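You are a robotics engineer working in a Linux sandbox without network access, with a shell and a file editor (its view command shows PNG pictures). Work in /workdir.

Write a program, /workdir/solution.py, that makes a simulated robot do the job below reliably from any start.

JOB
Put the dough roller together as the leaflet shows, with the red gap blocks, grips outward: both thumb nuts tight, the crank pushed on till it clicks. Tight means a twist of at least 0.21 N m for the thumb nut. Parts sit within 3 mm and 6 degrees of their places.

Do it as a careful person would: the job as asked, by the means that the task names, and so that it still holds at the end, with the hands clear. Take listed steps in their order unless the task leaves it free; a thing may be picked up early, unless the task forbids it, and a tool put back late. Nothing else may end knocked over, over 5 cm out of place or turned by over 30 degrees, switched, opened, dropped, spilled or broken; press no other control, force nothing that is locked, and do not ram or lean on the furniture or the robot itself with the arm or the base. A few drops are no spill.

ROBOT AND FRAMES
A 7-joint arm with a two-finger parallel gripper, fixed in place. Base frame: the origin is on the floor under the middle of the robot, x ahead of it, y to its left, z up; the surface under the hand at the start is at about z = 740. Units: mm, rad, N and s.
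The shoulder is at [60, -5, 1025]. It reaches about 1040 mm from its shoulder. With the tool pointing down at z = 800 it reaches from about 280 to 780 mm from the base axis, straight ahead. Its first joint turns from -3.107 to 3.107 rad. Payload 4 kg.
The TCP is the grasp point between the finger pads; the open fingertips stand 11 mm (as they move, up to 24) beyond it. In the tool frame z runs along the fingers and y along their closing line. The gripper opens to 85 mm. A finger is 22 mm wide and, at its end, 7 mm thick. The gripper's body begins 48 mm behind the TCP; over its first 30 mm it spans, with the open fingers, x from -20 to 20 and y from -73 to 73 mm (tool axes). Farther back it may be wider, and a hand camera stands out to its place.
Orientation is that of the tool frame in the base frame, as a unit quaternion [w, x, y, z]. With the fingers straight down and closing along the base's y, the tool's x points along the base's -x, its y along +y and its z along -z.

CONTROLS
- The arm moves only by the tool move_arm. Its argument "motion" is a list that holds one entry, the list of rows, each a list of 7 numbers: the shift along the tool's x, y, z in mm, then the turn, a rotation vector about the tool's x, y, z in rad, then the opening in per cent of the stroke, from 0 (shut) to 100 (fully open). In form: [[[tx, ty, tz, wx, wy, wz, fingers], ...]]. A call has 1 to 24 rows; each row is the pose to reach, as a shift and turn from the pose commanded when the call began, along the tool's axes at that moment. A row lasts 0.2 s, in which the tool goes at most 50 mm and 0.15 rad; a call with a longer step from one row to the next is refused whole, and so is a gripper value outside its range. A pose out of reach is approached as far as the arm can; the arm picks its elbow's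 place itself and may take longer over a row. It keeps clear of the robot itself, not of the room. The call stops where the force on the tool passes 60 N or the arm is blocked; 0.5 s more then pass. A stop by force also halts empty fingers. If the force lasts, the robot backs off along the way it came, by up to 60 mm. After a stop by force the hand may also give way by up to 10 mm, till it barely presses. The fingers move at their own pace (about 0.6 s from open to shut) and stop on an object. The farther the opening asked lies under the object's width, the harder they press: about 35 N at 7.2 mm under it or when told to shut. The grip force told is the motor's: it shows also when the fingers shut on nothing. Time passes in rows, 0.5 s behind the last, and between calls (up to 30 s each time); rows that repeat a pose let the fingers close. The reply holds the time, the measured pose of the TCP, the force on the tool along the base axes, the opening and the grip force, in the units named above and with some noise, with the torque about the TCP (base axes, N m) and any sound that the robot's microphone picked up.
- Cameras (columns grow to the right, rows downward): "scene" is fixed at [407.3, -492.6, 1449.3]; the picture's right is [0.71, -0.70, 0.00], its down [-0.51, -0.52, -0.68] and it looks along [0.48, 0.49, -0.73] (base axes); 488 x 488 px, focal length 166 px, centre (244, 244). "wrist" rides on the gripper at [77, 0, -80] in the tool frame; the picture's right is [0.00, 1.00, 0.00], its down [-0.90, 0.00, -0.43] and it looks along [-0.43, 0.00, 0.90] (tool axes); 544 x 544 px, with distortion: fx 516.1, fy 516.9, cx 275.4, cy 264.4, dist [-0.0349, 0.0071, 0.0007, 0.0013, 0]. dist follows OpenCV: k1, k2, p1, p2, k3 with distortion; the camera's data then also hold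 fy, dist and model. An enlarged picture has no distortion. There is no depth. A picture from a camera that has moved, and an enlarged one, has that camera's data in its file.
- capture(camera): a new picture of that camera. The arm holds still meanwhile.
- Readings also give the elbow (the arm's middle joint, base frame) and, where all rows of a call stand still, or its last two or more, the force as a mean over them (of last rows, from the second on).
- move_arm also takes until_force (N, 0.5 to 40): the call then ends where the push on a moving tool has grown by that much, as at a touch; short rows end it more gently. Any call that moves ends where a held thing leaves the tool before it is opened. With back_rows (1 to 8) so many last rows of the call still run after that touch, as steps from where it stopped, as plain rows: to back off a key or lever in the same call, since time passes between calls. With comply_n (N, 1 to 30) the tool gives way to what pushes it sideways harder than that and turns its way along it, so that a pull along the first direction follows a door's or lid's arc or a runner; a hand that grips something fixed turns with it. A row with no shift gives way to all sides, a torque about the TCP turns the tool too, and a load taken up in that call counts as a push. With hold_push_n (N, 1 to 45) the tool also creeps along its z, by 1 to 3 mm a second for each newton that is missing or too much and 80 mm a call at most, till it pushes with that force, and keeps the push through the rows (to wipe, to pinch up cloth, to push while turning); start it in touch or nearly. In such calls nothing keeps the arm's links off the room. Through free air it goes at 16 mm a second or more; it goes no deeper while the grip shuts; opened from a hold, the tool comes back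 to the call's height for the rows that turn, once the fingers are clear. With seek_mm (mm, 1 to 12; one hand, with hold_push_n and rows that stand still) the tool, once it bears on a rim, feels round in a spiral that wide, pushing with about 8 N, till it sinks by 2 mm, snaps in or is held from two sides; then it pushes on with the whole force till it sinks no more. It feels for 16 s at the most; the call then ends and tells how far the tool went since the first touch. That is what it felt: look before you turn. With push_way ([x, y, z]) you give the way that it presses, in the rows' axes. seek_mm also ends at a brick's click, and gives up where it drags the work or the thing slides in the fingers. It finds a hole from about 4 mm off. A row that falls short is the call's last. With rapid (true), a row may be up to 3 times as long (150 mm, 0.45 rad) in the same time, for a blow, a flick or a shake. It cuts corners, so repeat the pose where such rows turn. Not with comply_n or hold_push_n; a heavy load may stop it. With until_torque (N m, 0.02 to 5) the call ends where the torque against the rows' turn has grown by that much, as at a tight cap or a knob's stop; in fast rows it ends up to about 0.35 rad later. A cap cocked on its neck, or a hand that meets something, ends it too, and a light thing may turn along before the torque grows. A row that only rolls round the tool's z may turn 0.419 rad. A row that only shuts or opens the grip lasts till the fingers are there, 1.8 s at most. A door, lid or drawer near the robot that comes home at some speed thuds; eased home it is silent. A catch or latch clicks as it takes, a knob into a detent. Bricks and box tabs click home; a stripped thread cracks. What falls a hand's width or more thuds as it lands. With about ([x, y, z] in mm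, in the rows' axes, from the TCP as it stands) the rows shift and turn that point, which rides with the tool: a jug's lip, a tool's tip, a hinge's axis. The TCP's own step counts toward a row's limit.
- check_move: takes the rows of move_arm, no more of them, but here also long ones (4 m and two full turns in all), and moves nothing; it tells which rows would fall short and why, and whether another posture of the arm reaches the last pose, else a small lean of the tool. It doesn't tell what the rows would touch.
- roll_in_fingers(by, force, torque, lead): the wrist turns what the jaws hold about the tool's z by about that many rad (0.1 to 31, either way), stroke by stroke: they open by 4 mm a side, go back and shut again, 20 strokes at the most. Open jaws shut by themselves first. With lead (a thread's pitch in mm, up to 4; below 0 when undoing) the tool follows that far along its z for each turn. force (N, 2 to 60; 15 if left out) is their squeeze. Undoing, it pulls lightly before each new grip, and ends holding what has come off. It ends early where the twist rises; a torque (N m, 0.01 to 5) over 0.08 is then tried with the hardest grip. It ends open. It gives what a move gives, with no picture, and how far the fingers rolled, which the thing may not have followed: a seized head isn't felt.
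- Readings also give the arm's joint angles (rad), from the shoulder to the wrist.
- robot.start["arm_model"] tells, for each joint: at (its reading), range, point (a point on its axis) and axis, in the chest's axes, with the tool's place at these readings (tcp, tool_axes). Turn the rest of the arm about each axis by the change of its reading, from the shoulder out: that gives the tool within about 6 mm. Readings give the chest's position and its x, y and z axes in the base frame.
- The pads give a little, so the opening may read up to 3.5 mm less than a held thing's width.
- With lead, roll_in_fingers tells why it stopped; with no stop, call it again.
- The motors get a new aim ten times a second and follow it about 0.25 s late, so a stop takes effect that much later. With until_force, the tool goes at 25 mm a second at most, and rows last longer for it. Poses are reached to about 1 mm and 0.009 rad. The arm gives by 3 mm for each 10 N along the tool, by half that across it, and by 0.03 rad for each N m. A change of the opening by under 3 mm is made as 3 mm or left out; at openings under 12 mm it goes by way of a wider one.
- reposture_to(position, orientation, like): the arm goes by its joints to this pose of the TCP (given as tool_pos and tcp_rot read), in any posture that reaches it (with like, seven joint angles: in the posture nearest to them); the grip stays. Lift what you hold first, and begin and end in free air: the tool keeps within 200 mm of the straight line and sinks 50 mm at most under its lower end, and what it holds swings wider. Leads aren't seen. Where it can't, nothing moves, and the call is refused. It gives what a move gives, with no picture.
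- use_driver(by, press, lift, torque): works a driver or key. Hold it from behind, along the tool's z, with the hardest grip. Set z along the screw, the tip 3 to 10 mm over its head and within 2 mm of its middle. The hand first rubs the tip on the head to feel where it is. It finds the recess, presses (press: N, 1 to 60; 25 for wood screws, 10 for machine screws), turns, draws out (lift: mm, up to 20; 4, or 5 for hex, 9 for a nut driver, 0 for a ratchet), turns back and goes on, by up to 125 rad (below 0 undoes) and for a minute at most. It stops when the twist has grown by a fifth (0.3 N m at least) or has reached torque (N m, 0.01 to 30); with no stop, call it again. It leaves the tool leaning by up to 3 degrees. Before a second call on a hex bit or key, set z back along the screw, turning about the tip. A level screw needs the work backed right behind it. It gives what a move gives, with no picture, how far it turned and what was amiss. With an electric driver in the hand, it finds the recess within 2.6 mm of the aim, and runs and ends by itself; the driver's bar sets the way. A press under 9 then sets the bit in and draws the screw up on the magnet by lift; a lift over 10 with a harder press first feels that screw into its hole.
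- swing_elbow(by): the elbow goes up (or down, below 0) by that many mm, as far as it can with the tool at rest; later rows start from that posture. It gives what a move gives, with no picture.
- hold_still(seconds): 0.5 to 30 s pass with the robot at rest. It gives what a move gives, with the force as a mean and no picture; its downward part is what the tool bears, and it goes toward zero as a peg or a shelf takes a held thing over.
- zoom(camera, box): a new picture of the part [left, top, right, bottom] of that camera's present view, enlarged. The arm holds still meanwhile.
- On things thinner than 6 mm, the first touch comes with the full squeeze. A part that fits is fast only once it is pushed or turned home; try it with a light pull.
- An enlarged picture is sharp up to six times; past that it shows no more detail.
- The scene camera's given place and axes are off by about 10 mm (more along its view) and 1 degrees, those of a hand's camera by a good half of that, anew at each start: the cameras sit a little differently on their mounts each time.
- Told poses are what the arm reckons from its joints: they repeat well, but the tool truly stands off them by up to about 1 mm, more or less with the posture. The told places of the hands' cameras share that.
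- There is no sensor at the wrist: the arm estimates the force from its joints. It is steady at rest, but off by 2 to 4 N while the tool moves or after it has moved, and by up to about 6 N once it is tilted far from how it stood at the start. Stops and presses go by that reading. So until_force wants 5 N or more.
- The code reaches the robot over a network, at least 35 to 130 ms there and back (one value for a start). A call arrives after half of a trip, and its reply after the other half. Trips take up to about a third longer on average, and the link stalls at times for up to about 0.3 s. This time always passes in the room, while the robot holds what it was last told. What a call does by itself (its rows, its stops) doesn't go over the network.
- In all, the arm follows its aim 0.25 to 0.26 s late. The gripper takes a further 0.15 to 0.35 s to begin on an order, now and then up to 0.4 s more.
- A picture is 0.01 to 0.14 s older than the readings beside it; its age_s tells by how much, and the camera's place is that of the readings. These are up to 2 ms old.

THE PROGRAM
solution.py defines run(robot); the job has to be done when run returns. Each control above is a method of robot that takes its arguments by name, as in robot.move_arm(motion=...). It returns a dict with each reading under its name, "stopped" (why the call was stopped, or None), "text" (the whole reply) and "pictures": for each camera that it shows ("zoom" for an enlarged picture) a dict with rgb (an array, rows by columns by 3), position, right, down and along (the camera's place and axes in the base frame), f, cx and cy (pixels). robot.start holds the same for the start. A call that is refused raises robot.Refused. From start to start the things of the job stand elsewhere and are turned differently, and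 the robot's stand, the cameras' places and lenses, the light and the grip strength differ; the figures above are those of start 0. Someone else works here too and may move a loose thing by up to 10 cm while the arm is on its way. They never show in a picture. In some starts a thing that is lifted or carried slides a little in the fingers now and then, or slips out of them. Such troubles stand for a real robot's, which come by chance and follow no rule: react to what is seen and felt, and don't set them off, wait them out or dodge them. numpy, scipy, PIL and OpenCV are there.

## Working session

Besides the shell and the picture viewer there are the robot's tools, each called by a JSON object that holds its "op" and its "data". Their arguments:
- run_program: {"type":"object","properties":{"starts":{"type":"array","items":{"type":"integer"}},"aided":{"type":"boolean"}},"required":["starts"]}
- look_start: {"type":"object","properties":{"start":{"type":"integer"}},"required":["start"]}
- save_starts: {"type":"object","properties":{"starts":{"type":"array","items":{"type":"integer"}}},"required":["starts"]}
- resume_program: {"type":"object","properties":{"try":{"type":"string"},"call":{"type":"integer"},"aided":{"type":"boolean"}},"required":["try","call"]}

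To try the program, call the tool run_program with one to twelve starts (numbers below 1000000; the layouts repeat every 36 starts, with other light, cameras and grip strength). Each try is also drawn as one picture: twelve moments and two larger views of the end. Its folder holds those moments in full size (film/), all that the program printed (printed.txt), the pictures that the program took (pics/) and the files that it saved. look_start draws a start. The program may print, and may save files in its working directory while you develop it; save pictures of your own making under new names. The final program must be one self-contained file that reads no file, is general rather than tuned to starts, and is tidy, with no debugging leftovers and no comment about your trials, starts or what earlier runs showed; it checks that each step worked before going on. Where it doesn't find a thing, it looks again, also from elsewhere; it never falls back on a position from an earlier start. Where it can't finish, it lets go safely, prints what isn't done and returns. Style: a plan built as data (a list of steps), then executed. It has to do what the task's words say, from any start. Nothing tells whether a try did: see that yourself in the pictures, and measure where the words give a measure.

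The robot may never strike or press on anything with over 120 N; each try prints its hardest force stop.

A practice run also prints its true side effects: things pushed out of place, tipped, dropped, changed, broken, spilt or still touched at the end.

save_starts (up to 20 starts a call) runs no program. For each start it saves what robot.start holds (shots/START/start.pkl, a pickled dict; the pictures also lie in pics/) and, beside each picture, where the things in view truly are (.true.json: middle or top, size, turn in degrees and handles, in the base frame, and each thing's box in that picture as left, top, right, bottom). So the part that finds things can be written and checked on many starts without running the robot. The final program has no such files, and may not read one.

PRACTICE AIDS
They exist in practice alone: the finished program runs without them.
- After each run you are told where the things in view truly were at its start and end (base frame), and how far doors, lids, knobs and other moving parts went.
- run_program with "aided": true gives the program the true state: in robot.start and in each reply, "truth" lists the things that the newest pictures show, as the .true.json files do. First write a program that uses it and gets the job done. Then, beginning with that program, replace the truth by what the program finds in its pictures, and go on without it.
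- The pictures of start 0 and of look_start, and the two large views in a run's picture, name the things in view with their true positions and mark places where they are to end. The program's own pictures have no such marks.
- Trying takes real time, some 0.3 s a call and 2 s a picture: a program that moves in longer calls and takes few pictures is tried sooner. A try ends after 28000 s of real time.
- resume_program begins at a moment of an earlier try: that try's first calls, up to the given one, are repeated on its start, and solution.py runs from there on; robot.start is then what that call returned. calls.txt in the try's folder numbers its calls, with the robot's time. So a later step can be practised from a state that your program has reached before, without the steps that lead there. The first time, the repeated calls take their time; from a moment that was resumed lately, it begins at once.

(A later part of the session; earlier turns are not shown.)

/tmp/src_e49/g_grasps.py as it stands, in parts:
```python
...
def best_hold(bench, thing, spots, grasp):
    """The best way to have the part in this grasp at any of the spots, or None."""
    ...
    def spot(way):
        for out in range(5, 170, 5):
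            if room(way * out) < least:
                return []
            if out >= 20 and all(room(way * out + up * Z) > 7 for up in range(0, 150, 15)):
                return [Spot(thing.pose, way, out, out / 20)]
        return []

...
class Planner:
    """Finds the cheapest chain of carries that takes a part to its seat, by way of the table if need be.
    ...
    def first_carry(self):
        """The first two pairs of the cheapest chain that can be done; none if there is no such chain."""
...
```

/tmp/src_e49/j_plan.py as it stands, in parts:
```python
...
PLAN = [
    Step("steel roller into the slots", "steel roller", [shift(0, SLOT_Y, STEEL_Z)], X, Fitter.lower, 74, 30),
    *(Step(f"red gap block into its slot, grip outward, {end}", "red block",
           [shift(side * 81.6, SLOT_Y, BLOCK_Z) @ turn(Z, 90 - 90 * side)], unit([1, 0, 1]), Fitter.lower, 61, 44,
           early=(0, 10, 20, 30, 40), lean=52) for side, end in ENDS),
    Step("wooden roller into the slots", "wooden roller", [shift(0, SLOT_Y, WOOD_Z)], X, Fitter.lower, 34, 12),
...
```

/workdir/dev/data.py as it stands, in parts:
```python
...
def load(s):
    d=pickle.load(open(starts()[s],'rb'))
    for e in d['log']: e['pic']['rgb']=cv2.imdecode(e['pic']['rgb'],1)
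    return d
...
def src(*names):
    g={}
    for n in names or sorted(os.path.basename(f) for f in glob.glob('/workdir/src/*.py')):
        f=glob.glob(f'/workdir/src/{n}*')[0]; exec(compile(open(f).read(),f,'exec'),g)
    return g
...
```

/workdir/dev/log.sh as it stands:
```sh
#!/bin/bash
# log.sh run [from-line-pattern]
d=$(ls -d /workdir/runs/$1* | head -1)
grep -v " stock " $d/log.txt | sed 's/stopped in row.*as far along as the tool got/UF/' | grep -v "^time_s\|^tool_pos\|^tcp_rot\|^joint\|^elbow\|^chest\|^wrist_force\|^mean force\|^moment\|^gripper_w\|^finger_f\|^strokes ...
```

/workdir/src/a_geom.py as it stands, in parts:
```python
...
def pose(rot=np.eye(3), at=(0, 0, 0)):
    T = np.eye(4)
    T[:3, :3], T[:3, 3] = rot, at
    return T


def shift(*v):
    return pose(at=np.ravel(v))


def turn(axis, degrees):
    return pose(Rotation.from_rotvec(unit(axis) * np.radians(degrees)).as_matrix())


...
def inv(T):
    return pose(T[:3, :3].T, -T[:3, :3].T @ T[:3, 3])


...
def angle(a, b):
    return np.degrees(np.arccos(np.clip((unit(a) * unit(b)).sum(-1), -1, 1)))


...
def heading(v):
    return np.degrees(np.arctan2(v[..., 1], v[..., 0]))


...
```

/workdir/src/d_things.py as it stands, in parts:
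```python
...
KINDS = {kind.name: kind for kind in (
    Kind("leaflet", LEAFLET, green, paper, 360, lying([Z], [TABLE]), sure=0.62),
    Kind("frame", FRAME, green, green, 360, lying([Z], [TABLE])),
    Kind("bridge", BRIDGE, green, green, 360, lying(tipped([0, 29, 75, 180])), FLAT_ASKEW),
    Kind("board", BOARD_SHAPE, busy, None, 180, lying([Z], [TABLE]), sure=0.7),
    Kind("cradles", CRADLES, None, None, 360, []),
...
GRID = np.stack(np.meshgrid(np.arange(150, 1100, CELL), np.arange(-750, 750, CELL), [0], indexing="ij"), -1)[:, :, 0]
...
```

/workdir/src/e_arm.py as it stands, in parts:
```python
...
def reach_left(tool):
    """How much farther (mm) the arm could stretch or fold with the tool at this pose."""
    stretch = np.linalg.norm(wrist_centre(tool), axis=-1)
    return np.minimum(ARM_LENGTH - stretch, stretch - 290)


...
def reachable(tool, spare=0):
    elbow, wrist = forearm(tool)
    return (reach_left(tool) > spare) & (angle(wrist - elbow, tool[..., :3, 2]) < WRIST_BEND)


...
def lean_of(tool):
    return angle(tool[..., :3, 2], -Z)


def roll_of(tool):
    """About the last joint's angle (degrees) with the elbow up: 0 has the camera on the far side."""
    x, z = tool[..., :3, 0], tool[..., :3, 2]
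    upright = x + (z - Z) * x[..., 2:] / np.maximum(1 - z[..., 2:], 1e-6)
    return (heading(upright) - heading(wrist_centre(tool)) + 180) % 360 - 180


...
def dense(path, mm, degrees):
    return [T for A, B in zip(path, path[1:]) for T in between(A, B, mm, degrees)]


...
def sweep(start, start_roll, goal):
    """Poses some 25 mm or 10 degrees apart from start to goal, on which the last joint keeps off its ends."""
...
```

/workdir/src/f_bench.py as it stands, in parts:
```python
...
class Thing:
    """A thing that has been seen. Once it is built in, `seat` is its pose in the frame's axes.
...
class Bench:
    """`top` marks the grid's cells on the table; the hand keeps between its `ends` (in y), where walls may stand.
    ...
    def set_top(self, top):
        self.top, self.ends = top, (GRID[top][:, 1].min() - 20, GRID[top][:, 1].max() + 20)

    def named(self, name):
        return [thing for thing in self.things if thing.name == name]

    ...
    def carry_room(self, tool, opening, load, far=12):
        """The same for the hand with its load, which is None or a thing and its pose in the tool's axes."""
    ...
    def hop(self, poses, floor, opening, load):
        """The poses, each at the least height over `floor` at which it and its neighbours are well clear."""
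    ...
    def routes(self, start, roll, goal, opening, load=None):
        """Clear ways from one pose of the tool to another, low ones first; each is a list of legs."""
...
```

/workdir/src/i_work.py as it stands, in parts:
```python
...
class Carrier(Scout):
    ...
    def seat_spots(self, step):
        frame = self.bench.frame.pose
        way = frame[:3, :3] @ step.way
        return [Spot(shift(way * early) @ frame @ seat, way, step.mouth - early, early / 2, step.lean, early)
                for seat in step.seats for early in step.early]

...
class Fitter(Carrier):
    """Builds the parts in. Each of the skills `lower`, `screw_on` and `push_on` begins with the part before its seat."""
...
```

View /workdir/runs/038_start243/film.png

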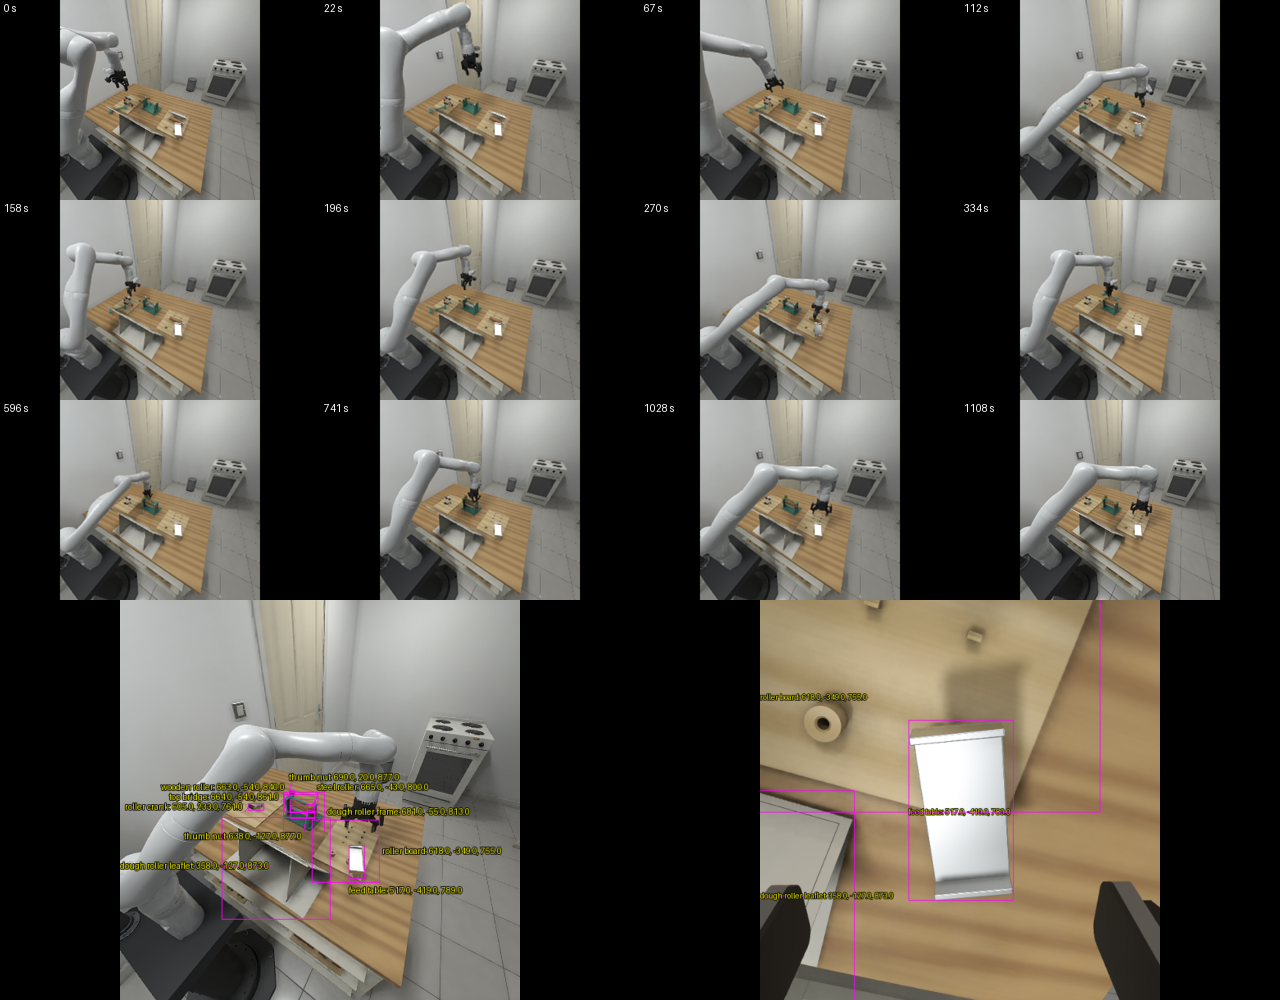

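```bash
cd /workdir; ls runs/038_start243 | grep -v ov | tr '\n' ' '; cat dev/hooks.py; cat dev/t89.py | head -40; W=170 dev/log.sh 038_start243 | sed -n '/STEP feed/,$p' | head; cat src/f_bench.py
```

```text
calls.txt film film.png hand.pkl log.txt pics printed.txt replies.txt solution.py state0061.pkl state0104.pkl state0149.pkl state0195.pkl state0237.pkl state0280.pkl state0322.pkl state0486.pkl views.pkl 

# ---- dev hooks
import pickle as _pickle, time as _time, traceback as _tb
_LOG=[]; _IMS=[]; _VIEWS=[]; _N=[0,0.0]
np.set_printoptions(precision=2,suppress=True,linewidth=250)
def _f(a):
    if isinstance(a,np.ndarray) and a.shape==(4,4): return f'<{a[0,3]:.1f} {a[1,3]:.1f} {a[2,3]:.1f} yaw{heading(a[:3,0]):.0f} tilt{angle(a[:3,2],Z):.0f}>'
    if isinstance(a,np.ndarray) and a.shape==(6,): return '['+' '.join(f'{v:.1f}' for v in a[:3])+' | '+' '.join(f'{v:.1f}' for v in np.degrees(a[3:]))+']'
    if isinstance(a,np.ndarray): return '['+' '.join(f'{v:.1f}' for v in a.ravel())+']'
    if isinstance(a,float): return f'{a:.2f}'
    return str(a)
def note(*a):
    _LOG.append(f'{_N[0]:4d} {_N[1]:5.0f}s c{_time.process_time():.0f} '+' '.join(_f(x) for x in a))
def show(views,things,others=()):
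    for v in views:
        im=np.ascontiguousarray(v.rgb).copy()
        for k,(shape,T) in enumerate(things):
            m=Match(v,shape,T,[o for o in others if o[0] is not shape or np.abs(o[1]-T).max()>8],1)
            for p in m.pixels: cv2.circle(im,tuple(np.round(p*8).astype(int)),7,(255,0,255) if k==0 else (255,255,0),-1,cv2.LINE_AA,3)
        cv2.imwrite(f'ov{v.call:04d}.jpg',im[:,:,::-1])
def keep(w,left):
    note('STEP',left[0].title, w.bench.ends if len(left)==len(PLAN) else '')
    _pickle.dump(dict(left=len(left),top=np.packbits(w.bench.top),mount=w.camera.mount,table=w.camera.table,cam=(w.camera.on_tool,w.camera.f,w.camera.centre,w.camera.size),things=[(t.name,t.pose,t.seat) for t in w.bench.things]),open(f'state{_N[0]:04d}.pkl','wb'))
def restore(w,left):
    if not _STATE: return False
    import base64; s=_pickle.loads(base64.b64decode(_STATE))
    del left[:len(left)-s['left']]
    w.bench.set_top(np.unpackbits(s['top'])[:GRID[...,0].size].reshape(GRID.shape[:2])>0)
    w.camera.mount[:]=s['mount']; w.camera.table[:]=s['table']; w.camera.on_tool,w.camera.f,w.camera.centre,w.camera.size=s['cam']
    for n,T,seat in [(n.replace("bosses","cradles"),T,q) for n,T,q in s["things"]]:
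        t=Thing(KINDS[n],T); t.seat=seat; t.fast=seat is not None and n in('crank','thumb nut'); w.bench.things.append(t)
    w.arm.asked=min(w.arm.opening,STROKE)
    return True
_look=Scout.look
def _look2(self,*a,**k):
    v=_look(self,*a,**k); v.call=_N[0]
    return v
Scout.look=_look2
_vinit=View.__init__
def _vinit2(self,picture,camera,tool,opening):
    _vinit(self,picture,camera,tool,opening)
    _VIEWS.append(dict(call=_N[0],pic={**picture,'rgb':cv2.imencode('.png',np.ascontiguousarray(picture['rgb']))[1]},tool=tool,opening=opening))
View.__init__=_vinit2
class _Spy:
    def __init__(s,r):
        s._r=r; s.start=r.start; s.Refused=r.Refused; s.calls=[]; s.truth=None
        if _STATE:
            s.start=dict(r.start); s.start.setdefault('pictures',{})
            if 'tool_pos' not in s.start: s.start=r.hold_still(seconds=0.5)
            s.start={**s.start,'pictures':{'wrist':dict(right=X,down=Y,along=Z,position=X,f=1,cx=1,cy=1,rgb=[0]),'scene':dict(position=[0,0,3000])}}
    def __getattr__(s,n):
        f=getattr(s._r,n)
        def g(**k):
            try: r=f(**k)
            except s.Refused as e:
                note('REFUSED',n,e); raise
            _N[0]+=1; _N[1]=r.get('time_s',_N[1]); s.truth=r.get('truth')
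            s.calls.append(f"{_N[0]} {n} { {a:b for a,b in k.items() if a!='motion'} } {r['text'] if n!='zoom' else ''}".replace('\n',' | '))
            if 'heard' in r['text']: note('SOUND',[l for l in r['text'].split('\n') if 'heard' in l])
            return r
        return g
_run=run
def run(robot):
    spy=_Spy(robot)
    try: _run(spy)
    except Exception:
        note('CRASH',_tb.format_exc()); print(_tb.format_exc()[-600:])
    finally:
        open('log.txt','w').write('\n'.join(_LOG)+'\n'); open('replies.txt','w').write('\n'.join(spy.calls)+'\n'); _pickle.dump(_VIEWS,open('views.pkl','wb'))
_HAND=[]
_ml=Carrier.measure_load
def _ml2(self,view):
    before=self.load[1].copy(); truth=getattr(self.robot,'truth',None)
    _ml(self,view)
    th=self.load[0]; e=dict(call=view.call,name=th.name,before=before,after=self.load[1].copy(),others=[(t.name,t.pose.copy()) for t in self.bench.things if t is not th],truth=truth)
    if truth:
        c=min(truth['things'] if isinstance(truth,dict) else truth,key=lambda t:np.linalg.norm(np.array(t.get('centre',[0,0,0]))-th.middle))
        note('   truth',c['name'],'err',(np.array(c['centre'])-th.middle)@view.tool[:3,:3],'nominal',(np.array(c['centre'])-apply(view.tool@before,th.shape.middle))@view.tool[:3,:3],'tilt',c.get('tilt'),angle(th.pose[:3,2],Z))
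        s=self.robot.start['pictures']['scene']; l=apply(inv(told_pose(s)),th.middle); p=s['f']*l[:2]/l[2]+[s['cx'],s['cy']]
        z=self.robot.zoom(camera='scene',box=[*(p-40),*(p+40)])['pictures']['zoom']; e['scene']={**z,'rgb':cv2.imencode('.png',np.ascontiguousarray(z['rgb']))[1]}
    _HAND.append(e); _pickle.dump(_HAND,open('hand.pkl','wb'))
Carrier.measure_load=_ml2
# survey views: merit at the known places, before and after aligning the views
import sys,time; sys.path.insert(0,'/workdir/dev')
from data import *
G=src(); globals().update(G); np.set_printoptions(precision=2,suppress=True,linewidth=200)
def survey(run):
    d='/workdir/runs/'+run; L=pickle.load(open(d+'/views.pkl','rb'))[:6]; s=pickle.load(open(sorted(glob.glob(d+'/state*.pkl'))[0],'rb'))
    for e in L: e['pic']['rgb']=cv2.imdecode(e['pic']['rgb'],1)
    cam=Camera(L[0]['pic'],L[0]['tool']); cam.mount[:]=s['mount']; cam.table[:]=s['table']
    return [View(e['pic'],cam,e['tool'],e['opening']) for e in L],s
def align(view,marks):
    stiffness,total=np.diag([1]*3+[1/0.003**2]*3),np.zeros(6)
    for reach in (4,3,2,1.2):
        H,g=stiffness,stiffness@total
        for shape,T in marks:
            m=Match(view,shape,T,[o for o in marks if o[1] is not T],reach)
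            if len(m.points):
                residual,_,J=m.linearised(T); w=m.weights(residual,0.6*reach)
                H,g=H+(J.T*w)@J,g+J.T@(w*residual)
        step=-np.linalg.solve(H,g); total+=step
        view.told=view.camera@nudged(np.eye(4),step)@inv(view.mount)
    return total
def scores(vs,things):
    out=[]
    for k,(n,T) in enumerate(things):
        if n in('leaflet','cradles','frame'): continue
        kind=KINDS[n]; others=[(KINDS[m].shape,U) for j,(m,U) in enumerate(things) if j<k and m!='cradles']
        U=fit(vs,kind.shape,T,others,(4,3,2,1.2,0.8),level_prior(T,6,8)); out.append((n,merit(vs,kind,U,others),lowest(kind.shape,U)))
    return out
if __name__=='__main__':
    runs=sorted(d.split('/')[-2] for d in glob.glob('/workdir/runs/03[0157]_*/views.pkl'))[int(sys.argv[1])::2]; res={}
    for run in runs:
        vs,s=survey(run); things=[(n,T) for n,T,q in s['things']]
        if run=='037_start217':
            things=[(n,{'steel roller':shift(664.8,-304.9,768.1)@turn(Z,93.5),'feed table':shift(516.7,-429.2,753.6)@turn(Z,127)@turn(X,68)}.get(n,T)) for n,T in things]
        a=scores(vs,things); t=time.time()
        for it in range(2):
            marks=[(KINDS[n].shape,T) for n,T in things if n in('leaflet','frame','board')]
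            tot=[align(v,[m for m in marks if m[0] is not LEAFLET]) for v in vs]
            if it==0: b=scores(vs,things)
            things=[(n,fit(vs,BOARD_SHAPE,T,(),(2,1.2,0.8),level_prior(level(T),0.2,0.05)) if n=='board' else T) for n,T in things]
 486   942s c93 STEP feed table into its sockets 
 496   952s c96 inspect feed table 0.66 <516.9 -419.3 749.2 yaw-157 tilt1>
 504   952s c101 TROUBLE no way was found to carry the feed table <529.9 -458.7 949.4 yaw-73 tilt180>
 512   965s c104 inspect feed table 0.64 <517.0 -419.3 749.1 yaw23 tilt1>
 520   965s c109 TROUBLE no way was found to carry the feed table <552.0 -401.9 957.4 yaw18 tilt180>
 528   979s c112 inspect feed table 0.66 <516.9 -419.3 749.1 yaw-157 tilt0>
 536   979s c117 TROUBLE no way was found to carry the feed table <533.3 -454.7 957.5 yaw-73 tilt180>
 545   994s c119 inspect feed table 0.66 <516.8 -419.2 749.1 yaw-157 tilt0>
 553   994s c124 TROUBLE no way was found to carry the feed table <552.0 -401.2 957.3 yaw18 tilt180>
 561  1007s c127 inspect feed table 0.64 <516.7 -419.4 749.3 yaw23 tilt1>


# ---------------------------------------------------------------- what stands on the table, and ways round it

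class Thing:
    """A thing that has been seen. Once it is built in, `seat` is its pose in the frame's axes.

    `fast` tells that it is screwed tight or has clicked home; a nut has been `turned` by that many rad on its stud."""

    def __init__(self, kind, T):
        self.kind, self.name, self.shape = kind, kind.name, kind.shape
        self.pose, self.seat, self.fast, self.turned = T, None, False, 0

    @property
    def middle(self):
        return apply(self.pose, self.shape.middle)

    def moved_from(self, T):
        """How far (mm) it lies from an earlier pose, across the table; turning it round in place doesn't count."""
        points = [0 * Z, self.shape.middle]
        return np.linalg.norm((apply(self.pose, points) - apply(T, points))[:, :2], axis=1).min()


class Bench:
    """`top` marks the grid's cells on the table; the hand keeps between its `ends` (in y), where walls may stand.

    `missed` lists poses of the tool that are better not tried again: where a grasp has failed or a part was parked."""

    def __init__(self, scene_camera):
        self.things, self.top, self.ends, self.scene_camera = [], None, (-np.inf, np.inf), scene_camera
        self.missed = []

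    def set_top(self, top):
        self.top, self.ends = top, (GRID[top][:, 1].min() - 20, GRID[top][:, 1].max() + 20)

    def named(self, name):
        return [thing for thing in self.things if thing.name == name]

    @property
    def frame(self):
        return self.named("frame")[0]

    def others(self, *skip):
        return [(thing.shape, thing.pose) for thing in self.things if thing not in skip]

    def lookalikes(self, thing):
        """The other things that could be taken for this one by their colour."""
        return [(other.shape, other.pose) for other in self.things
                if other is not thing and (other.shape is LEAFLET or other.kind.tint is thing.kind.tint)]

    def place_cradles(self):
        """The cradles are fixed on that board, and that end of it, where the steel roller lies at first."""
        guesses = [board.pose @ twin for board in self.named("board") for twin in spun(Z, 180)]
        if len(guesses) == 4 and self.named("cradles"):
            cradles = self.named("cradles")[0]
            cradles.pose = min(guesses, key=lambda T: sum(gap(T, cradles.pose)))
        elif len(guesses) == 4 and self.named("steel roller"):
            middle = self.named("steel roller")[0].middle
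            T = min(guesses, key=lambda T: np.linalg.norm(apply(T, STEEL_CRADLE) - middle))
            self.things.append(Thing(KINDS["cradles"], T))

    def move_frame(self, T):
        self.frame.pose = T
        for thing in self.things:
            if thing.seat is not None:
                thing.pose = T @ thing.seat

    def room(self, shape, T, skip=(), far=12):
        """How far a shape at this pose is from the table, its ends and the things on it, up to `far` mm."""
        _, y, z = apply(T, shape.corners).T
        least = min(far, z.min() - TABLE, y.min() - self.ends[0], self.ends[1] - y.max())
        for other, U in self.others(*skip):
            if least > 0:
                least = clearance(shape, T, other, U, least)
        return least

    def hand_room(self, tool, opening, skip=(), far=12):
        """The same for the hand and the arm's links; only the fingers may touch the things to skip."""
        elbow, wrist = forearm(tool)
        links = np.vstack([np.linspace(SHOULDER, elbow, 24), np.linspace(elbow, wrist, 12)])
        least = min(self.room(WRIST, tool, (), far + 3) - 3, np.linalg.norm(links - self.scene_camera, axis=1).min() - 75)
        for leaflet in self.named("leaflet"):
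            least = min(least, LEAFLET.distance(apply(inv(leaflet.pose), links)).min() - 55)
        return self.room(fingers(opening), tool, skip, least) if least > 0 else least

    def carry_room(self, tool, opening, load, far=12):
        """The same for the hand with its load, which is None or a thing and its pose in the tool's axes."""
        if load is None:
            return self.hand_room(tool, opening, (), far)
        thing, held = load
        kept, self.things = self.things, [other for other in self.things if other is not thing]
        least = self.room(thing.shape, tool @ held, (), self.hand_room(tool, opening, (), far))
        self.things = kept
        return least

    def clear(self, path, opening, load):
        """Whether the hand and its load keep clear along a path: by 9 mm, or less where its ends are tight."""
        ends = [(T[:3, 3], self.carry_room(T, opening, load) - 1) for T in (path[0], path[-1])]
        for T in dense(path, 14, 7):
            need = min(9, *(least + 0.04 * np.linalg.norm(T[:3, 3] - at) for at, least in ends))
            if not reachable(T, -3) or self.carry_room(T, opening, load) < need:
                return False
        return True

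    def hop(self, poses, floor, opening, load):
        """The poses, each at the least height over `floor` at which it and its neighbours are well clear."""
        def raised(T, z):
            return within_reach(shift(0, 0, z - T[2, 3]) @ T)

        heights = [next((z for z in np.arange(floor, 1260, 14) if self.carry_room(raised(T, z), opening, load, 16) > 15), 1260)
                   for T in poses]
        heights = np.array([max(heights[max(k - 1, 0):k + 2]) for k in range(len(poses))])
        heights = np.minimum(np.maximum.accumulate(heights), np.maximum.accumulate(heights[::-1])[::-1])
        return [raised(T, z) for T, z in zip(poses, heights)]

    def routes(self, start, roll, goal, opening, load=None):
        """Clear ways from one pose of the tool to another, low ones first; each is a list of legs."""
        if load is None:
            straight = [start, *sweep(start, roll, goal)[1:-1], goal]
            if self.clear(straight, opening, load):
                yield [straight[1:]]

        def backed(T, along, outward):
            centre = T[:3, 3] if load is None else apply(T @ load[1], load[0].shape.middle)
            away = (centre - self.frame.middle) * (1, 1, 0) if outward else 0 * Z
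            return shift(outward * unit(away) * (np.linalg.norm(away) < 170)) @ T @ shift(0, 0, -along) if T[2, 3] < 1000 else T

        lowest_end = min(start[2, 3], goal[2, 3])
        backs = [(0, 0), *[(0, 50)] * len(self.named("frame")), (90, 0), (180, 0)]
        for floor, back in itertools.product((lowest_end + 12, max(lowest_end + 60, 980)), backs):
            first, last = backed(start, *back), backed(goal, *back)
            over = self.hop(sweep(first, roll, last), floor, opening, load)
            if over[0][2, 3] < first[2, 3]:
                over[0] = first
            if over[-1][2, 3] < last[2, 3]:
                over[-1] = last
            legs = [[first], over[:1], over[1:], [last], [goal]]
            legs = [leg for leg, before in zip(legs, [[start]] + legs) if max(gap(before[-1], leg[-1])) > 0.5]
            if self.clear([start] + sum(legs, []), opening, load):
                yield legs
```

```bash
cd /workdir; cat > /tmp/rad.py <<'EOF'
import json,glob,numpy as np
out=[]
for k in range(36):
    for f in glob.glob(f'shots/{k}/pics/*true.json'):
        d=json.load(open(f)); d=d if isinstance(d,list) else d.get('things',d)
        fr=[t for t in d if 'frame' in t.get('name','')]
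        if fr:
            t=fr[0]; out.append((k,t)); break
print(out[0])
for k,t in out:
    m=np.array(t['middle']); a=np.radians([v for kk,v in t.items() if 'turn' in kk][0]); R=np.array([[np.cos(a),-np.sin(a)],[np.sin(a),np.cos(a)]])
    r=[np.linalg.norm(m[:2]+R@np.array(p)-(60,0)) for p in ((75,18-21),(-75,18+21),(75,18+21),(-75,18-21))]
    print(k,m[:2].round(),round(np.degrees(a)),np.round(r))
EOF
python /tmp/rad.py; grep -n "STUD_Y\|SLOT_Y" src/b_parts.py | head
```

```text
(0, {'name': 'dough roller frame', 'centre': [535.0, -82.0, 813.0], 'size': [190.0, 135.0, 146.0], 'yaw': 77.0, 'tilt': 0, 'foot_top_z': [740.0, 886.0], 'box': [-7, 185, 76, 357]})
6:SLOT_Y, CHEEK_X, CHEEK_TOP, STUD_TOP, STUD_Y = 17.6, 75.0, 122.0, 146.0, 20.0
20:        solids += [prism([(SLOT_Y + y, z) for y, z in outline], "x", lo, hi) for outline in outlines]
21:        solids.append(rod("z", (side * CHEEK_X, SLOT_Y - side * STUD_Y), 4, CHEEK_TOP, STUD_TOP, (0, 1)))
40:                   rod("z", (side * CHEEK_X, -side * STUD_Y), 5, 7.7, 7.8, bore=5)]Traceback (most recent call last):
  File "/tmp/rad.py", line 11, in <module>
    m=np.array(t['middle']); a=np.radians([v for kk,v in t.items() if 'turn' in kk][0]); R=np.array([[np.cos(a),-np.sin(a)],[np.sin(a),np.cos(a)]])
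               ~^^^^^^^^^^
KeyError: 'middle'
```

```bash
cd /workdir; sed -i "s/t\['middle'\]/t['centre']/; s/\[v for kk,v in t.items() if 'turn' in kk\]\[0\]/t['yaw']/; s/((75,18-21),(-75,18+21),(75,18+21),(-75,18-21))/((75,-2.4),(-75,37.6))/" /tmp/rad.py; python /tmp/rad.py | tail -n +2; cat src/b_parts.py | head -70; cat dev/data.py
```

```text
0 [535. -82.] 77 [494. 446.]
1 [649. -39.] 86 [598. 557.]
2 [538. -65.] -64 [526. 479.]
3 [617.  70.] 177 [488. 631.]
4 [528.   7.] -122 [430. 542.]
5 [ 613. -135.] 76 [577. 537.]
6 [612. -80.] -93 [567. 594.]
7 [602. -52.] 178 [469. 623.]
8 [627. -52.] 21 [638. 485.]
9 [661.  84.] -90 [599. 658.]
10 [608.  31.] -173 [474. 627.]
11 [610. -66.] 166 [480. 625.]
12 [687. -74.] -86 [647. 659.]
13 [562. 182.] -63 [546. 568.]
14 [547. -48.] -8 [564. 418.]
15 [730. -48.] 145 [610. 720.]
16 [ 647. -102.] 178 [521. 676.]
17 [537. -68.] -150 [424. 564.]
18 [645.   9.] 105 [574. 573.]
19 [624. -82.] -165 [501. 654.]
20 [640.   5.] 84 [596. 539.]
21 [593.  31.] -134 [480. 615.]
22 [688. -54.] -173 [557. 712.]
23 [ 574. -123.] -113 [519. 582.]
24 [635.  97.] 12 [658. 508.]
25 [671. -56.] -103 [606. 665.]
26 [612. -46.] -81 [574. 578.]
27 [681. -55.] 85 [630. 591.]
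28 [542. -79.] 76 [503. 451.]
29 [568. -10.] 143 [451. 552.]
30 [583. -16.] -83 [537. 555.]
31 [662. -58.] -85 [621. 633.]
32 [627. -88.] -150 [516. 656.]
33 [585. -99.] -166 [466. 618.]
34 [632. 158.] 157 [538. 633.]
35 [581. -73.] -87 [543. 555.]


# ---------------------------------------------------------------- the parts and the hand
# The frame's axes: x along the rollers toward the crank, y from the sockets to the back, z up.

SLOT_Y, CHEEK_X, CHEEK_TOP, STUD_TOP, STUD_Y = 17.6, 75.0, 122.0, 146.0, 20.0
SOCKET_X, SOCKET_Y, SOCKET_TOP = 40.0, -35.5, 32.2
STEEL_Z, BLOCK_Z, WOOD_Z = 60.0, 66.1, 100.0
TABLE, BOARD = 740.0, 750.0
SIDES = (1, -1)


def frame_shape():
    solids = [box(-94.8, 94.8, -67.4, 67.4, 0.5, 11.7)]
    for side in SIDES:
        lo, hi = sorted((side * (CHEEK_X - 5.6), side * (CHEEK_X + 5.6)))
        outlines = [[(-40, 11.7), (40, 11.7), (31.6, 54), (-31.6, 54)]]
        post = [(6.7, 54), (31.6, 54), (31.6, 118.7), (29, CHEEK_TOP), (9.3, CHEEK_TOP), (6.7, 117.5)]
        outlines += [post, [(-y, z) for y, z in post[::-1]]]
        solids += [prism([(SLOT_Y + y, z) for y, z in outline], "x", lo, hi) for outline in outlines]
        solids.append(rod("z", (side * CHEEK_X, SLOT_Y - side * STUD_Y), 4, CHEEK_TOP, STUD_TOP, (0, 1)))
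        solids.append(rod("z", (side * SOCKET_X, SOCKET_Y), 8.9, 11.7, SOCKET_TOP, bore=5.9))
    return Shape(3, *solids)


def roller_shape(*more):
    return Shape(3, rod("x", (0, 0), 18, -62, 62, (1, 1)), rod("x", (0, 0), 9, -68.2, 68.2, (2.8, 2.8)),
                 rod("x", (0, 0), 6, -83, 83, (1, 1)), *more)


def block_shape(height):
    return Shape(1.5, box(-13.2, 0, -6, 6, 0, height), box(0, 3.4, -9.9, 9.9, 0.3, height),
                 box(3.4, 16, -7, 7, height - 16.9, height), box(-16, -13.2, -8.8, 8.8, 3.3, height - 5.8))


def bridge_shape():
    solids = [rod("x", (0, 7), 6.9, -63, 63)]
    for side in SIDES:
        solids += [box(side * 63.1, side * 87, -32, 32, 0, 7.8), box(side * 69, side * 81, -6, 6, -15.5, 0),
                   rod("z", (side * CHEEK_X, -side * STUD_Y), 5, 7.7, 7.8, bore=5)]
    return Shape(3, *solids)


def feed_shape():
    solids = [box(-57.8, 57.8, -26.9, 26.9, 58.2, 63)]
    for side in SIDES:
        solids += [box(side * 53.2, side * 57.8, -26.9, 26.9, 63, 77.9), rod("z", (side * SOCKET_X, 0), 4, 0, 58.2, (1.5, 0))]
    return Shape(3, *solids)


def leaflet_shape():
    """A sheet that leans back from its foot at y = 0, with the space of its stand behind it."""
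    wedge = prism([(0, 0), (193, 0), (153, 263), (150, 265), (0, 5)], "x", -210, 210)
    up, out = np.array([0, 0.5, 0.866]), np.array([0, -0.866, 0.5])
    lines = [((-210, s), (210, s)) for s in (0, 95, 182.5, 269.5, 300)]
    lines += [((x, 0), (x, 300)) for x in (-210, 210)] + [((x, 95), (x, 269.5)) for x in (-101, 0, 101)]
    edges = [(x0 * X + s0 * up + 5 * Z, x1 * X + s1 * up + 5 * Z, out, -out) for (x0, s0), (x1, s1) in lines]
    return Shape(6, wedge._replace(edges=edges))


FRAME = frame_shape()
STEEL = roller_shape(rod("x", (0, 0), 5, 83, 103, (0, 1.5)))
WOOD = roller_shape()
SPLINE = Shape(1.5, STEEL.solids[-1])
RED, BLUE = block_shape(27.9), block_shape(25.5)
BRIDGE = bridge_shape()
NUT = Shape(1.5, rod("z", (0, 0), 14.75, 5, 15, bore=4), rod("z", (0, 0), 8, 0, 5, bore=5.2))
FEED = feed_shape()
CRANK = Shape(2, rod("x", (0, 0), 11, -22, 0, bore=7), box(-6.4, 0, 0, 42.8, -5.9, 5.9), rod("x", (37, 0), 10.7, 0, 45, (3.3, 2.2)))
LEAFLET = leaflet_shape()
import pickle,glob,sys,os
os.environ['OMP_NUM_THREADS']='1'
import numpy as np, cv2
def starts():
    out={}
    for f in sorted(glob.glob('/workdir/runs/01[1-3]_start*/data.pkl')): out[int(f.split('start')[1].split('/')[0])]=f
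    return out
def load(s):
    d=pickle.load(open(starts()[s],'rb'))
    for e in d['log']: e['pic']['rgb']=cv2.imdecode(e['pic']['rgb'],1)
    return d
def save(name,ims,cols,size=None):
    ims=[cv2.resize(i,(size,size),interpolation=cv2.INTER_AREA) if size else i for i in ims]
    ims=[np.dstack([i]*3) if i.ndim==2 else i for i in ims]
    while len(ims)%cols: ims.append(np.zeros_like(ims[0]))
    cv2.imwrite(name,np.vstack([np.hstack(ims[i:i+cols]) for i in range(0,len(ims),cols)])[:,:,::-1])
def src(*names):
    g={}
    for n in names or sorted(os.path.basename(f) for f in glob.glob('/workdir/src/*.py')):
        f=glob.glob(f'/workdir/src/{n}*')[0]; exec(compile(open(f).read(),f,'exec'),g)
    return g
def draw(G,view,things,scale=1,others=(),own=False,im=None):
    im=cv2.resize(np.ascontiguousarray(view.rgb),None,fx=scale,fy=scale,interpolation=cv2.INTER_CUBIC) if im is None else im
    for shape,T in things:
        m=G['Match'](view,shape,T,others,1,own)
        for p,b in zip(m.pixels,m.bounding):
            p=(p+0.5)*scale-0.5
            cv2.circle(im,tuple(np.round(p*8).astype(int)),8,(255,0,255) if b else (0,255,255),-1,cv2.LINE_AA,3)
    return im
def run_views(G,run):
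    d=glob.glob(f'/workdir/runs/{run}*')[0]; L=pickle.load(open(d+'/views.pkl','rb'))
    for e in L: e['pic']['rgb']=cv2.imdecode(e['pic']['rgb'],1)
    cam=G['Camera'](L[0]['pic'],L[0]['tool']); st=sorted(glob.glob(d+'/state*.pkl'))
    if st:
        s=pickle.load(open(st[0],'rb')); cam.mount[:]=s['mount']; cam.table[:]=s['table']; cam.on_tool,cam.f,cam.centre,cam.size=s['cam']
    return {e['call']:G['View'](e['pic'],cam,e['tool'],e['opening']) for e in L},cam,[pickle.load(open(f,'rb')) for f in st]
```

```bash
cd /workdir; cat > dev/t91.py <<'EOF'
# planner on a saved state
import sys,time; sys.path.insert(0,'/workdir/dev')
from data import *
G=src(); globals().update(G); np.set_printoptions(precision=1,suppress=True,linewidth=200)
def load(path):
    s=pickle.load(open(path,'rb')); b=Bench([407,-492,1449]); b.set_top(np.unpackbits(s['top'])[:GRID[...,0].size].reshape(GRID.shape[:2])>0)
    for n,T,seat in s['things']:
        t=Thing(KINDS[n],T); t.seat=seat; b.things.append(t)
    return b
def spots(b,step):
    w=Fitter.__new__(Fitter); w.bench=b; return w.seat_spots(step)
if __name__=='__main__':
    b=load(sys.argv[1]); step=PLAN[int(sys.argv[2])]
    for t in b.things: print(t.name,t.pose[:3,3],round(heading(t.pose[:3,0])),round(angle(t.pose[:3,2],Z)))
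    th=[t for t in b.named(step.part) if t.seat is None][0]
    p=Planner(b,th,spots(b,step)); print([len(s) for s in p.sites[:3]],len(p.sites),np.isfinite(p.costs).sum(1)[:5])
    print(p.first_carry(),np.isfinite(p.costs).sum(1)[:5],len(p.holds))
    for site in (0,1):
        for k,g in enumerate(p.grasps):
            h=best_hold(b,th,p.sites[site],g)
            if h: print(site,k,g.width,round(g.cost),round(h.cost,1),round(lean_of(h.tool)),round(roll_of(h.tool)),round(reach_left(h.tool)))
EOF
python dev/t91.py runs/038_start243/state0486.pkl 7 | awk 'NR<25 || $1==1' | head -70
```

```text
leaflet [ 455.4 -129.   741.6] 88 1
frame [681.9 -55.2 739.7] 85 0
bridge [664.3 -54.3 861.5] 86 0
wooden roller [664.  -53.8 840.1] 85 0
steel roller [664.4 -53.5 800.1] 85 0
red block [671.3  27.4 806.4] 85 1
red block [ 657.2 -134.   805.7] -96 1
blue block [667.3 262.6 750.4] -89 4
blue block [667.1 320.8 748. ] 89 5
thumb nut [ 638.  -126.7  870.2] 85 1
thumb nut [690.9  19.1 869. ] 85 2
crank [623.8 222.2 760. ] 90 2
cradles [ 617.2 -351.9  740. ] 90 0
board [621.  230.5 739.9] 90 0
board [ 617.2 -351.9  740. ] 90 0
feed table [ 512.1 -425.3  740.4] -157 3
[2, 2, 2] 83 [108  76 118  78 130]
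[(0, 178), (1, 178)] [108  73 118  78 130] 10
0 2 53.8 54 6.9 42 -93 170
0 3 53.8 54 6.8 42 87 170
0 4 53.8 54 4.5 27 -100 160
0 5 53.8 54 4.0 27 80 160
0 6 53.8 54 2.8 18 57 66
0 7 53.8 54 2.4 12 72 137
1 173 4.6 2 2.0 0 -4 41
1 175 4.6 1 2.4 0 -4 49
1 178 4.6 1 2.0 0 5 48
1 180 4.6 2 2.0 0 5 41
```

```bash
cd /workdir; sed -n '495,504p' runs/038_start243/replies.txt | cut -c1-900; grep -n "def route" -A48 src/h_scout.py
```

```text
495 swing_elbow {'by': 300} time_s: 951.5 | tool_pos: [529.9, -458.7, 949.4] | tcp_rot: [0.002, 0.804, -0.594, 0.0] | wrist_force: [1.9, 1.6, -0.1] | moment: [-0.24, 0.41, -0.11] | gripper_width: 85.3 | finger_force: 0.0 | joint angles: [-0.658, 0.956, 0.396, 0.667, -0.318, 1.555, -0.374] | elbow: [330.0, -215.9, 1264.9] | out of reach, approached as far as the arm can: row 1 | chest position: [-0.0, -0.1, 1024.8] | chest axes: [[1.0, 0.0, 0.0], [0.0, 1.0, 0.0], [0.0, 0.0, 1.0]]
496 zoom {'camera': 'wrist', 'box': [78.17509532984923, 67.30492209611805, 470.50953784127273, 459.63936460754155]} 
497 check_move {} every row is in reach
498 check_move {} every row is in reach
499 check_move {} every row is in reach
500 check_move {} every row is in reach
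501 check_move {} every row is in reach
502 check_move {} every row is in reach
503 check_move {} every row is in reach
504 check_move {} every row is in reach
19:    def route(self, goal):
20-        def unbumped(legs):
21-            path = dense([arm.aim, *sum(legs, [])], 14, 7)
22-            return not any(max(gap(T, bump)) < 20 for bump in arm.bumps for T in path)
23-
24-        arm = self.arm
25-        routes = filter(unbumped, self.bench.routes(arm.aim, arm.roll, goal, arm.opening, self.load))
26-        return next((legs for legs in itertools.islice(routes, 4) if not legs or arm.reaches(sum(legs, []))), None)
27-
28-    def travel(self, goal):
29-        """Goes to the goal if there is a way, in short stages: on a long one the elbow would sink to the side."""
30-        arm, legs = self.arm, self.route(goal)
31-        for leg in legs or ():
32-            poses = dense(thinned([arm.aim, *leg]), 45 if self.load is None else 32, 8)
33-            for stage in batches(poses, 6):
34-                arm.go(*stage)
35-                arm.raise_elbow()
36-        return legs is not None
37-
38-    def compose(self):
39-        """Brings the empty arm back to the posture that its ways are planned for: elbow up, and no joint flipped."""
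40-        for lean in (45, 60, 20):
41-            start, goal = (tool_at(HIGH, downward(Y, -lean), roll) for roll in (self.arm.roll, 0))
42-            if self.arm.twist > 65 and self.travel(start):
43-                note("twisted", self.arm.joints)  # dev
44-                self.arm.reposture(goal, EASY_JOINTS)
45-                note("reposture", lean, self.arm.joints)  # dev
46-
47-    def look(self, point=None, radius=1e4):
48-        if self.load is not None:
49-            self.load[0].pose = self.arm.tool @ self.load[1]
50-        window = self.camera.window(self.arm.tool, self.arm.tool[:3, 3] if point is None else point, radius)
51-        picture = self.robot.zoom(camera="wrist", box=window)["pictures"]["zoom"]
52-        return View(picture, self.camera, self.arm.tool, self.arm.opening)
53-
54-    def survey(self, ahead=0):
55-        """Pictures of the whole table from above."""
56-        views, side = [], np.sign(self.arm.tool[1, 3] + 0.01)
57-        if self.bench.hand_room(self.arm.tool, self.arm.opening) < 9:
58-            self.arm.follow([within_reach(shift(0, 0, 30) @ self.arm.aim @ shift(0, 0, -50))], 10, until_force=9)
59-        for k, y in enumerate((265 * side, 0, -265 * side)):
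60-            for x, z, lean in [(640, 1290, 10), (560, 1270, 40)][::-1 if k == 1 else 1]:
61-                for more in (0, 6, 12):
62-                    tool = turn(X, y / 36) @ turn(Y, -lean - more) @ turn(Z, 180) @ DOWN
63-                    if self.travel(shift((x + ahead - 5 * more, y, z) - (tool @ self.camera.on_tool)[:3, 3]) @ tool):
64-                        views.append(self.look())
65-                        break
66-        if not views:
67-            raise Trouble("the arm can't get over the table")
```

```bash
cd /workdir; cat > /tmp/d1.py <<'EOF'
import sys; sys.path.insert(0,'/workdir/dev')
from t91 import *
b=load('runs/038_start243/state0486.pkl'); step=PLAN[7]; th=b.named('feed table')[0]; th.pose=shift(516.9,-419.3,749.2)@turn(Z,-157)
p=Planner(b,th,spots(b,step)); carry=p.first_carry(); grasp=p.grasps[carry[0][1]]; pick,put=(p.holds[c] for c in carry)
lifted, poised = (shift(hold.spot.way * hold.spot.mouth) @ hold.tool for hold in (pick, put))
print(lifted[:3,3],roll_of(lifted),poised[:3,3],roll_of(poised),reach_left(poised))
load_=(th,inv(grasp.tool))
print(len(list(b.routes(lifted,roll_of(lifted),poised,grasp.width,load_))))
over=b.hop(sweep(lifted,roll_of(lifted),poised),min(lifted[2,3],poised[2,3])+12,grasp.width,load_)
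for T in [lifted]+over+[poised]: print(T[:3,3],round(roll_of(T)),round(float(reach_left(T))),bool(reachable(T,-3)),round(b.carry_room(T,grasp.width,load_,16),1))
path=[lifted]+over+[poised]
print([(T[:3,3],round(b.carry_room(T,grasp.width,load_),1)) for T in dense(path[-2:],14,7)])
EOF
python /tmp/d1.py
```

```text
[ 468.9 -448.3  858.2] -19.367813759677375 [ 720.7 -114.3  865.5] 5.129286786362115 43.68083785691249
0
[ 468.9 -448.3  858.2] -19 108 True 7.1
[ 468.9 -448.3  884.2] -19 101 True 16
[ 483.7 -428.7  884.2] -18 105 True 16
[ 498.6 -409.1  884.2] -16 108 True 16
[ 513.4 -389.4  884.2] -15 110 True 16
[ 528.2 -369.8  884.2] -14 111 True 16
[ 543.  -350.1  884.2] -12 111 True 16
[ 557.8 -330.5  884.2] -11 110 True 16
[ 572.6 -310.8  884.2] -9 108 True 16
[ 587.4 -291.2  940.2] -8 88 True 16
[ 602.2 -271.5  940.2] -6 84 True 16
[ 617.  -251.9  996.2] -5 58 True 16
[ 631.8 -232.2  996.2] -4 53 True 16
[ 646.6 -212.6  996.2] -2 47 True 16
[ 661.5 -192.9  982.2] -1 45 True 16
[ 676.3 -173.3  982.2] 1 37 True 16
[ 691.1 -153.6  982.2] 2 29 True 16
[ 705.9 -134.   982.2] 4 19 True 16
[ 720.7 -114.3  982.2] 5 9 True 16
[ 720.7 -114.3  865.5] 5 44 True 4.8
[(array([ 720.7, -114.3,  969.2]), 12), (array([ 720.7, -114.3,  956.3]), 12), (array([ 720.7, -114.3,  943.3]), 12), (array([ 720.7, -114.3,  930.3]), 12), (array([ 720.7, -114.3,  917.4]), np.float64(3.0)), (array([ 720.7, -114.3,  904.4]), np.float64(3.0)), (array([ 720.7, -114.3,  891.5]), np.float64(3.0)), (array([ 720.7, -114.3,  878.5]), np.float64(5.1)), (array([ 720.7, -114.3,  865.5]), np.float64(4.8))]
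```

```bash
cd /workdir; sed -n '1,18p;68,400p' src/h_scout.py; cat dev/ed.py; grep -h -A2 " rolled" runs/037_*/log.txt | grep -v "^--" | awk '/fingers rolled/{s+=$3} /torque asked/{printf "%.1f ", s; s=0}'
```

```text
# ---------------------------------------------------------------- moving about and looking

STOCK = [("leaflet", 1), ("frame", 1), ("bridge", 1), ("board", 2), ("wooden roller", 1), ("steel roller", 1),
         ("red block", 2), ("blue block", 2), ("thumb nut", 2), ("crank", 1), ("feed table", 1)]
SEEN = 0.36
HIGH, EASY_JOINTS = (650, 0, 1120), [0, 0.2, 0, 1.7, 0, 0.5, 0]


class Scout:
    """Moves the arm through free air, and keeps the bench up to date from the hand camera."""

    def __init__(self, robot):
        self.robot, self.arm, self.bench = robot, Arm(robot), Bench(robot.start["pictures"]["scene"]["position"])
        self.camera = Camera(robot.start["pictures"]["wrist"], self.arm.tool)
        self.load, self.width, self.origin = None, 0, None

        return views

    def viewpoints(self, point, distance, eyes, target):
        """Poses of the tool that aim the camera at the point from other sides than `eyes`, the handiest first."""
        out, options = unit((point - SHOULDER) * (1, 1, 0)), []
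        marks = apply(target.pose, target.shape.core)
        for lean, roll in itertools.product((0, 12, 24, 36), range(-150, 151, 30)):
            tool = tool_at(point, out * np.sin(np.radians(lean)) - Z * np.cos(np.radians(lean)), roll)
            camera = tool @ self.camera.on_tool @ self.camera.mount
            eye = point - distance * camera[:3, 2]
            tool = shift(eye - camera[:3, 3]) @ tool
            if (14 < angle(eye - point, Z) < 50 and all(angle(eye - point, e - point) > 30 for e in eyes)
                    and reachable(tool, 4)):
                hidden = np.any([shape.hides(apply(inv(T), eye), apply(inv(T), marks), -0.5)
                                 for shape, T in self.bench.others(target)] or [marks[:, 0] * 0], axis=0).mean()
                options.append((lean + 0.15 * abs(roll - self.arm.roll) + 0.1 * abs(roll) + 150 * hidden, tool))
        tools = (tool for _, tool in sorted(options, key=lambda option: option[0]))
        return (tool for tool in tools if self.bench.hand_room(tool, self.arm.opening, far=20) > 18)

    def views_of(self, thing, count=2, distance=270, radius=None, eyes=()):
        views = []
        self.compose()
        for _ in range(count):
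            tools = self.viewpoints(thing.middle, distance, [*eyes, *(view.eye for view in views)], thing)
            if any(map(self.travel, itertools.islice(tools, 8))):
                views.append(self.look(thing.middle, radius or thing.shape.radius + 28))
        return views or ([] if eyes else self.survey())

    def stock_up(self, views, stock=STOCK, lost=None):
        """Finds in views of the whole table those things of the stock that aren't known; tells whether all are now."""
        bench = self.bench
        for name, count in stock:
            while len(bench.named(name)) < count:
                score, T = find(views, KINDS[name], bench.others(lost), bench.top)
                note("stock", name, score, T)  # dev
                if score < min(SEEN, KINDS[name].sure - 0.1):
                    break
                if name == "board":
                    T = fit(views, BOARD_SHAPE, level(T), bench.others(lost), prior=level_prior(level(T), 0.2, 0.05))
                bench.things.append(Thing(KINDS[name], T))
        bench.place_cradles()
        return all(len(bench.named(name)) == count for name, count in stock)

    def take_stock(self):
        """Surveys the table, calibrates the camera on the fingers and the frame, and finds all things."""
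        bench, views, spare = self.bench, self.survey(), [-70, 50]
        find_pads(views[::2])
        self.camera.table[:] = np.median(np.concatenate([view.tones[~view.covered()] for view in views]), 0)
        bench.set_top(table_top(views))
        while not self.stock_up(views, STOCK[:2]) and spare:
            views += self.survey(spare.pop())
        if not bench.named("frame"):
            raise Trouble("the frame was not found")
        close = self.views_of(bench.frame, 4, 370, 160)
        bench.frame.pose = calibrate(self.camera.mount, views, close, FRAME, level(bench.frame.pose))
        note("calibrated", offset(np.eye(4), self.camera.mount), agreement(close, FRAME, bench.frame.pose))  # dev
        for leaflet in bench.named("leaflet"):
            leaflet.pose = fit(views, LEAFLET, leaflet.pose, (), (8, 5, 3, 2), level_prior(level(leaflet.pose), 3, 1))
        while not self.stock_up(views) and spare:
            views += self.survey(spare.pop())

    def review(self, lost):
        """After a thing has moved: surveys the table, and finds anew what else isn't seen in its place. Gives the views."""
        def stands(thing):
            fixed = thing is lost or thing.seat is not None or thing.name in ("leaflet", "frame", "cradles")
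            return fixed or thing.name != "board" and merit(views, thing.kind, thing.pose, bench.others(thing, lost)) > 0.42

        bench, views = self.bench, self.survey()
        if agreement(views, FRAME, bench.frame.pose, bench.others(bench.frame)) < 0.3:
            self.follow_frame()
        bench.things = [thing for thing in bench.things if stands(thing)]
        self.stock_up(views, lost=lost)
        return views

    def find_again(self, thing, ruled_out=()):
        """Looks for a thing that isn't where it was: from close by there, and all over the table."""
        def weighed(score, T):
            far = T is None or np.linalg.norm(apply(T, kind.shape.middle) - thing.middle) > 170
            return score * (0.85 if far else 1), T

        bench, kind, best = self.bench, thing.kind, (0, None)
        close = self.views_of(thing, 3, 400, 1e4)
        wide = self.review(thing)
        others = bench.others(thing) + [(kind.shape, T) for T in ruled_out]
        top = bench.top & (np.linalg.norm(GRID, axis=2) < 900)
        for looks in (lambda: close, lambda: wide, lambda: self.survey(-70)):
            views = looks()
            best = best_of([best, weighed(*find(views, kind, others, top))])
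            note("find again", thing.name, *best)  # dev
            if best[0] < kind.sure + 0.1:
                score, T = find_askew(views, kind, others, bench.lookalikes(thing), top)
                best = best_of([best, weighed(0.85 * score, T)])
                note("find askew", thing.name, *best)  # dev
            if best[0] >= kind.sure - 0.08:
                break
        if best[0] < SEEN / 2:
            raise Trouble(f"the {thing.name} was not found")
        thing.pose = best[1]

    def measure(self, thing):
        """Fits a loose part to views from close by: as it lay or usually lies, else at any slant. Gives the merit."""
        bench, kind = self.bench, thing.kind
        views, others, foot = self.views_of(thing), bench.others(thing), lowest(kind.shape, thing.pose)
        searches = [([*kind.rests, (thing.pose[2, :3], foot)], 22)]
        searches += [(lying(kind.askew, [z]), max(0.4 * kind.shape.radius, 14)) for z in (TABLE, BOARD, max(foot, BOARD + 12))]
        score, T = best_of((locate(views, kind, rests, thing.middle, span, others, bench.lookalikes(thing))
                            for rests, span in searches), kind.sure + 0.08)
        if score > 0.3:
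            thing.pose = fit(views, kind.shape, right_way_round(views, kind.shape, T, others), others, (2, 1.2, 0.8, 0.6))
            show(views, [(kind.shape, thing.pose)], others)  # dev
        note("inspect", thing.name, score, thing.pose)  # dev
        return score

    def inspect(self, thing):
        """Measures a loose part, anew if it was off the middle of the views, and looks for it if it isn't there."""
        sure, last, ruled_out = thing.kind.sure, thing.pose, []
        for attempt in range(4):
            if attempt:
                self.find_again(thing, ruled_out)
            before = thing.pose
            score = self.measure(thing)
            if thing.moved_from(before) > 10:
                score = self.measure(thing)
            if score > sure - 0.04 * min(attempt, 2):
                if attempt == 0 and thing.moved_from(last) > 14:
                    self.review(thing)
                return
            if attempt and score < sure - 0.08:
                ruled_out.append(before)
            thing.pose = last
        raise Trouble(f"the {thing.name} could not be made out")

    def measure_frame(self, views):
        """Fits the frame to the views; tells whether they bear it out."""
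        frame = self.bench.frame
        others = self.bench.others(frame)
        T = fit(views, FRAME, frame.pose, others, prior=near(frame.pose, (6, 6, 1), (0.15, 0.15, 3)))
        score = agreement(views, FRAME, T, others)
        note("frame", score, offset(frame.pose, T))  # dev
        if score > 0.33:
            self.bench.move_frame(T)
        return score > 0.33

    def follow_frame(self):
        """Finds the frame anew after it has been moved."""
        frame = self.bench.frame
        loose = [(thing.shape, thing.pose) for thing in self.bench.things if thing.seat is None and thing is not frame]
        score, T = find(self.views_of(frame, 2, 450, 1e4), frame.kind._replace(tint=None), loose, self.bench.top)
        note("follow frame", score, T)  # dev
        if score < 0.3:
            raise Trouble("the frame was not found")
        self.bench.move_frame(level(T))
        self.measure_frame(self.views_of(frame, 2, 370, 160))


def level(T):
    """The pose set flat on the table."""
    return shift(*T[:2, 3], TABLE) @ turn(Z, heading(T[:3, 0]))
def sub(f,a,b,n=1):
    f='/workdir/src/'+f; s=open(f).read(); assert a in s,(f,a); open(f,'w').write(s.replace(a,b,n))
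def cut(f,a,b,new):
    f='/workdir/src/'+f; s=open(f).read(); i=s.index(a); j=s.index(b,i) if b else len(s); open(f,'w').write(s[:i]+new+s[j:])
37.4 37.9 37.9 37.6 37.8 37.6 37.2 37.6 37.4 37.8 38.1 37.6 37.5 38.1 37.9 37.8 37.8 37.8 37.7 37.6 37.9 37.8 37.7 37.6 
```

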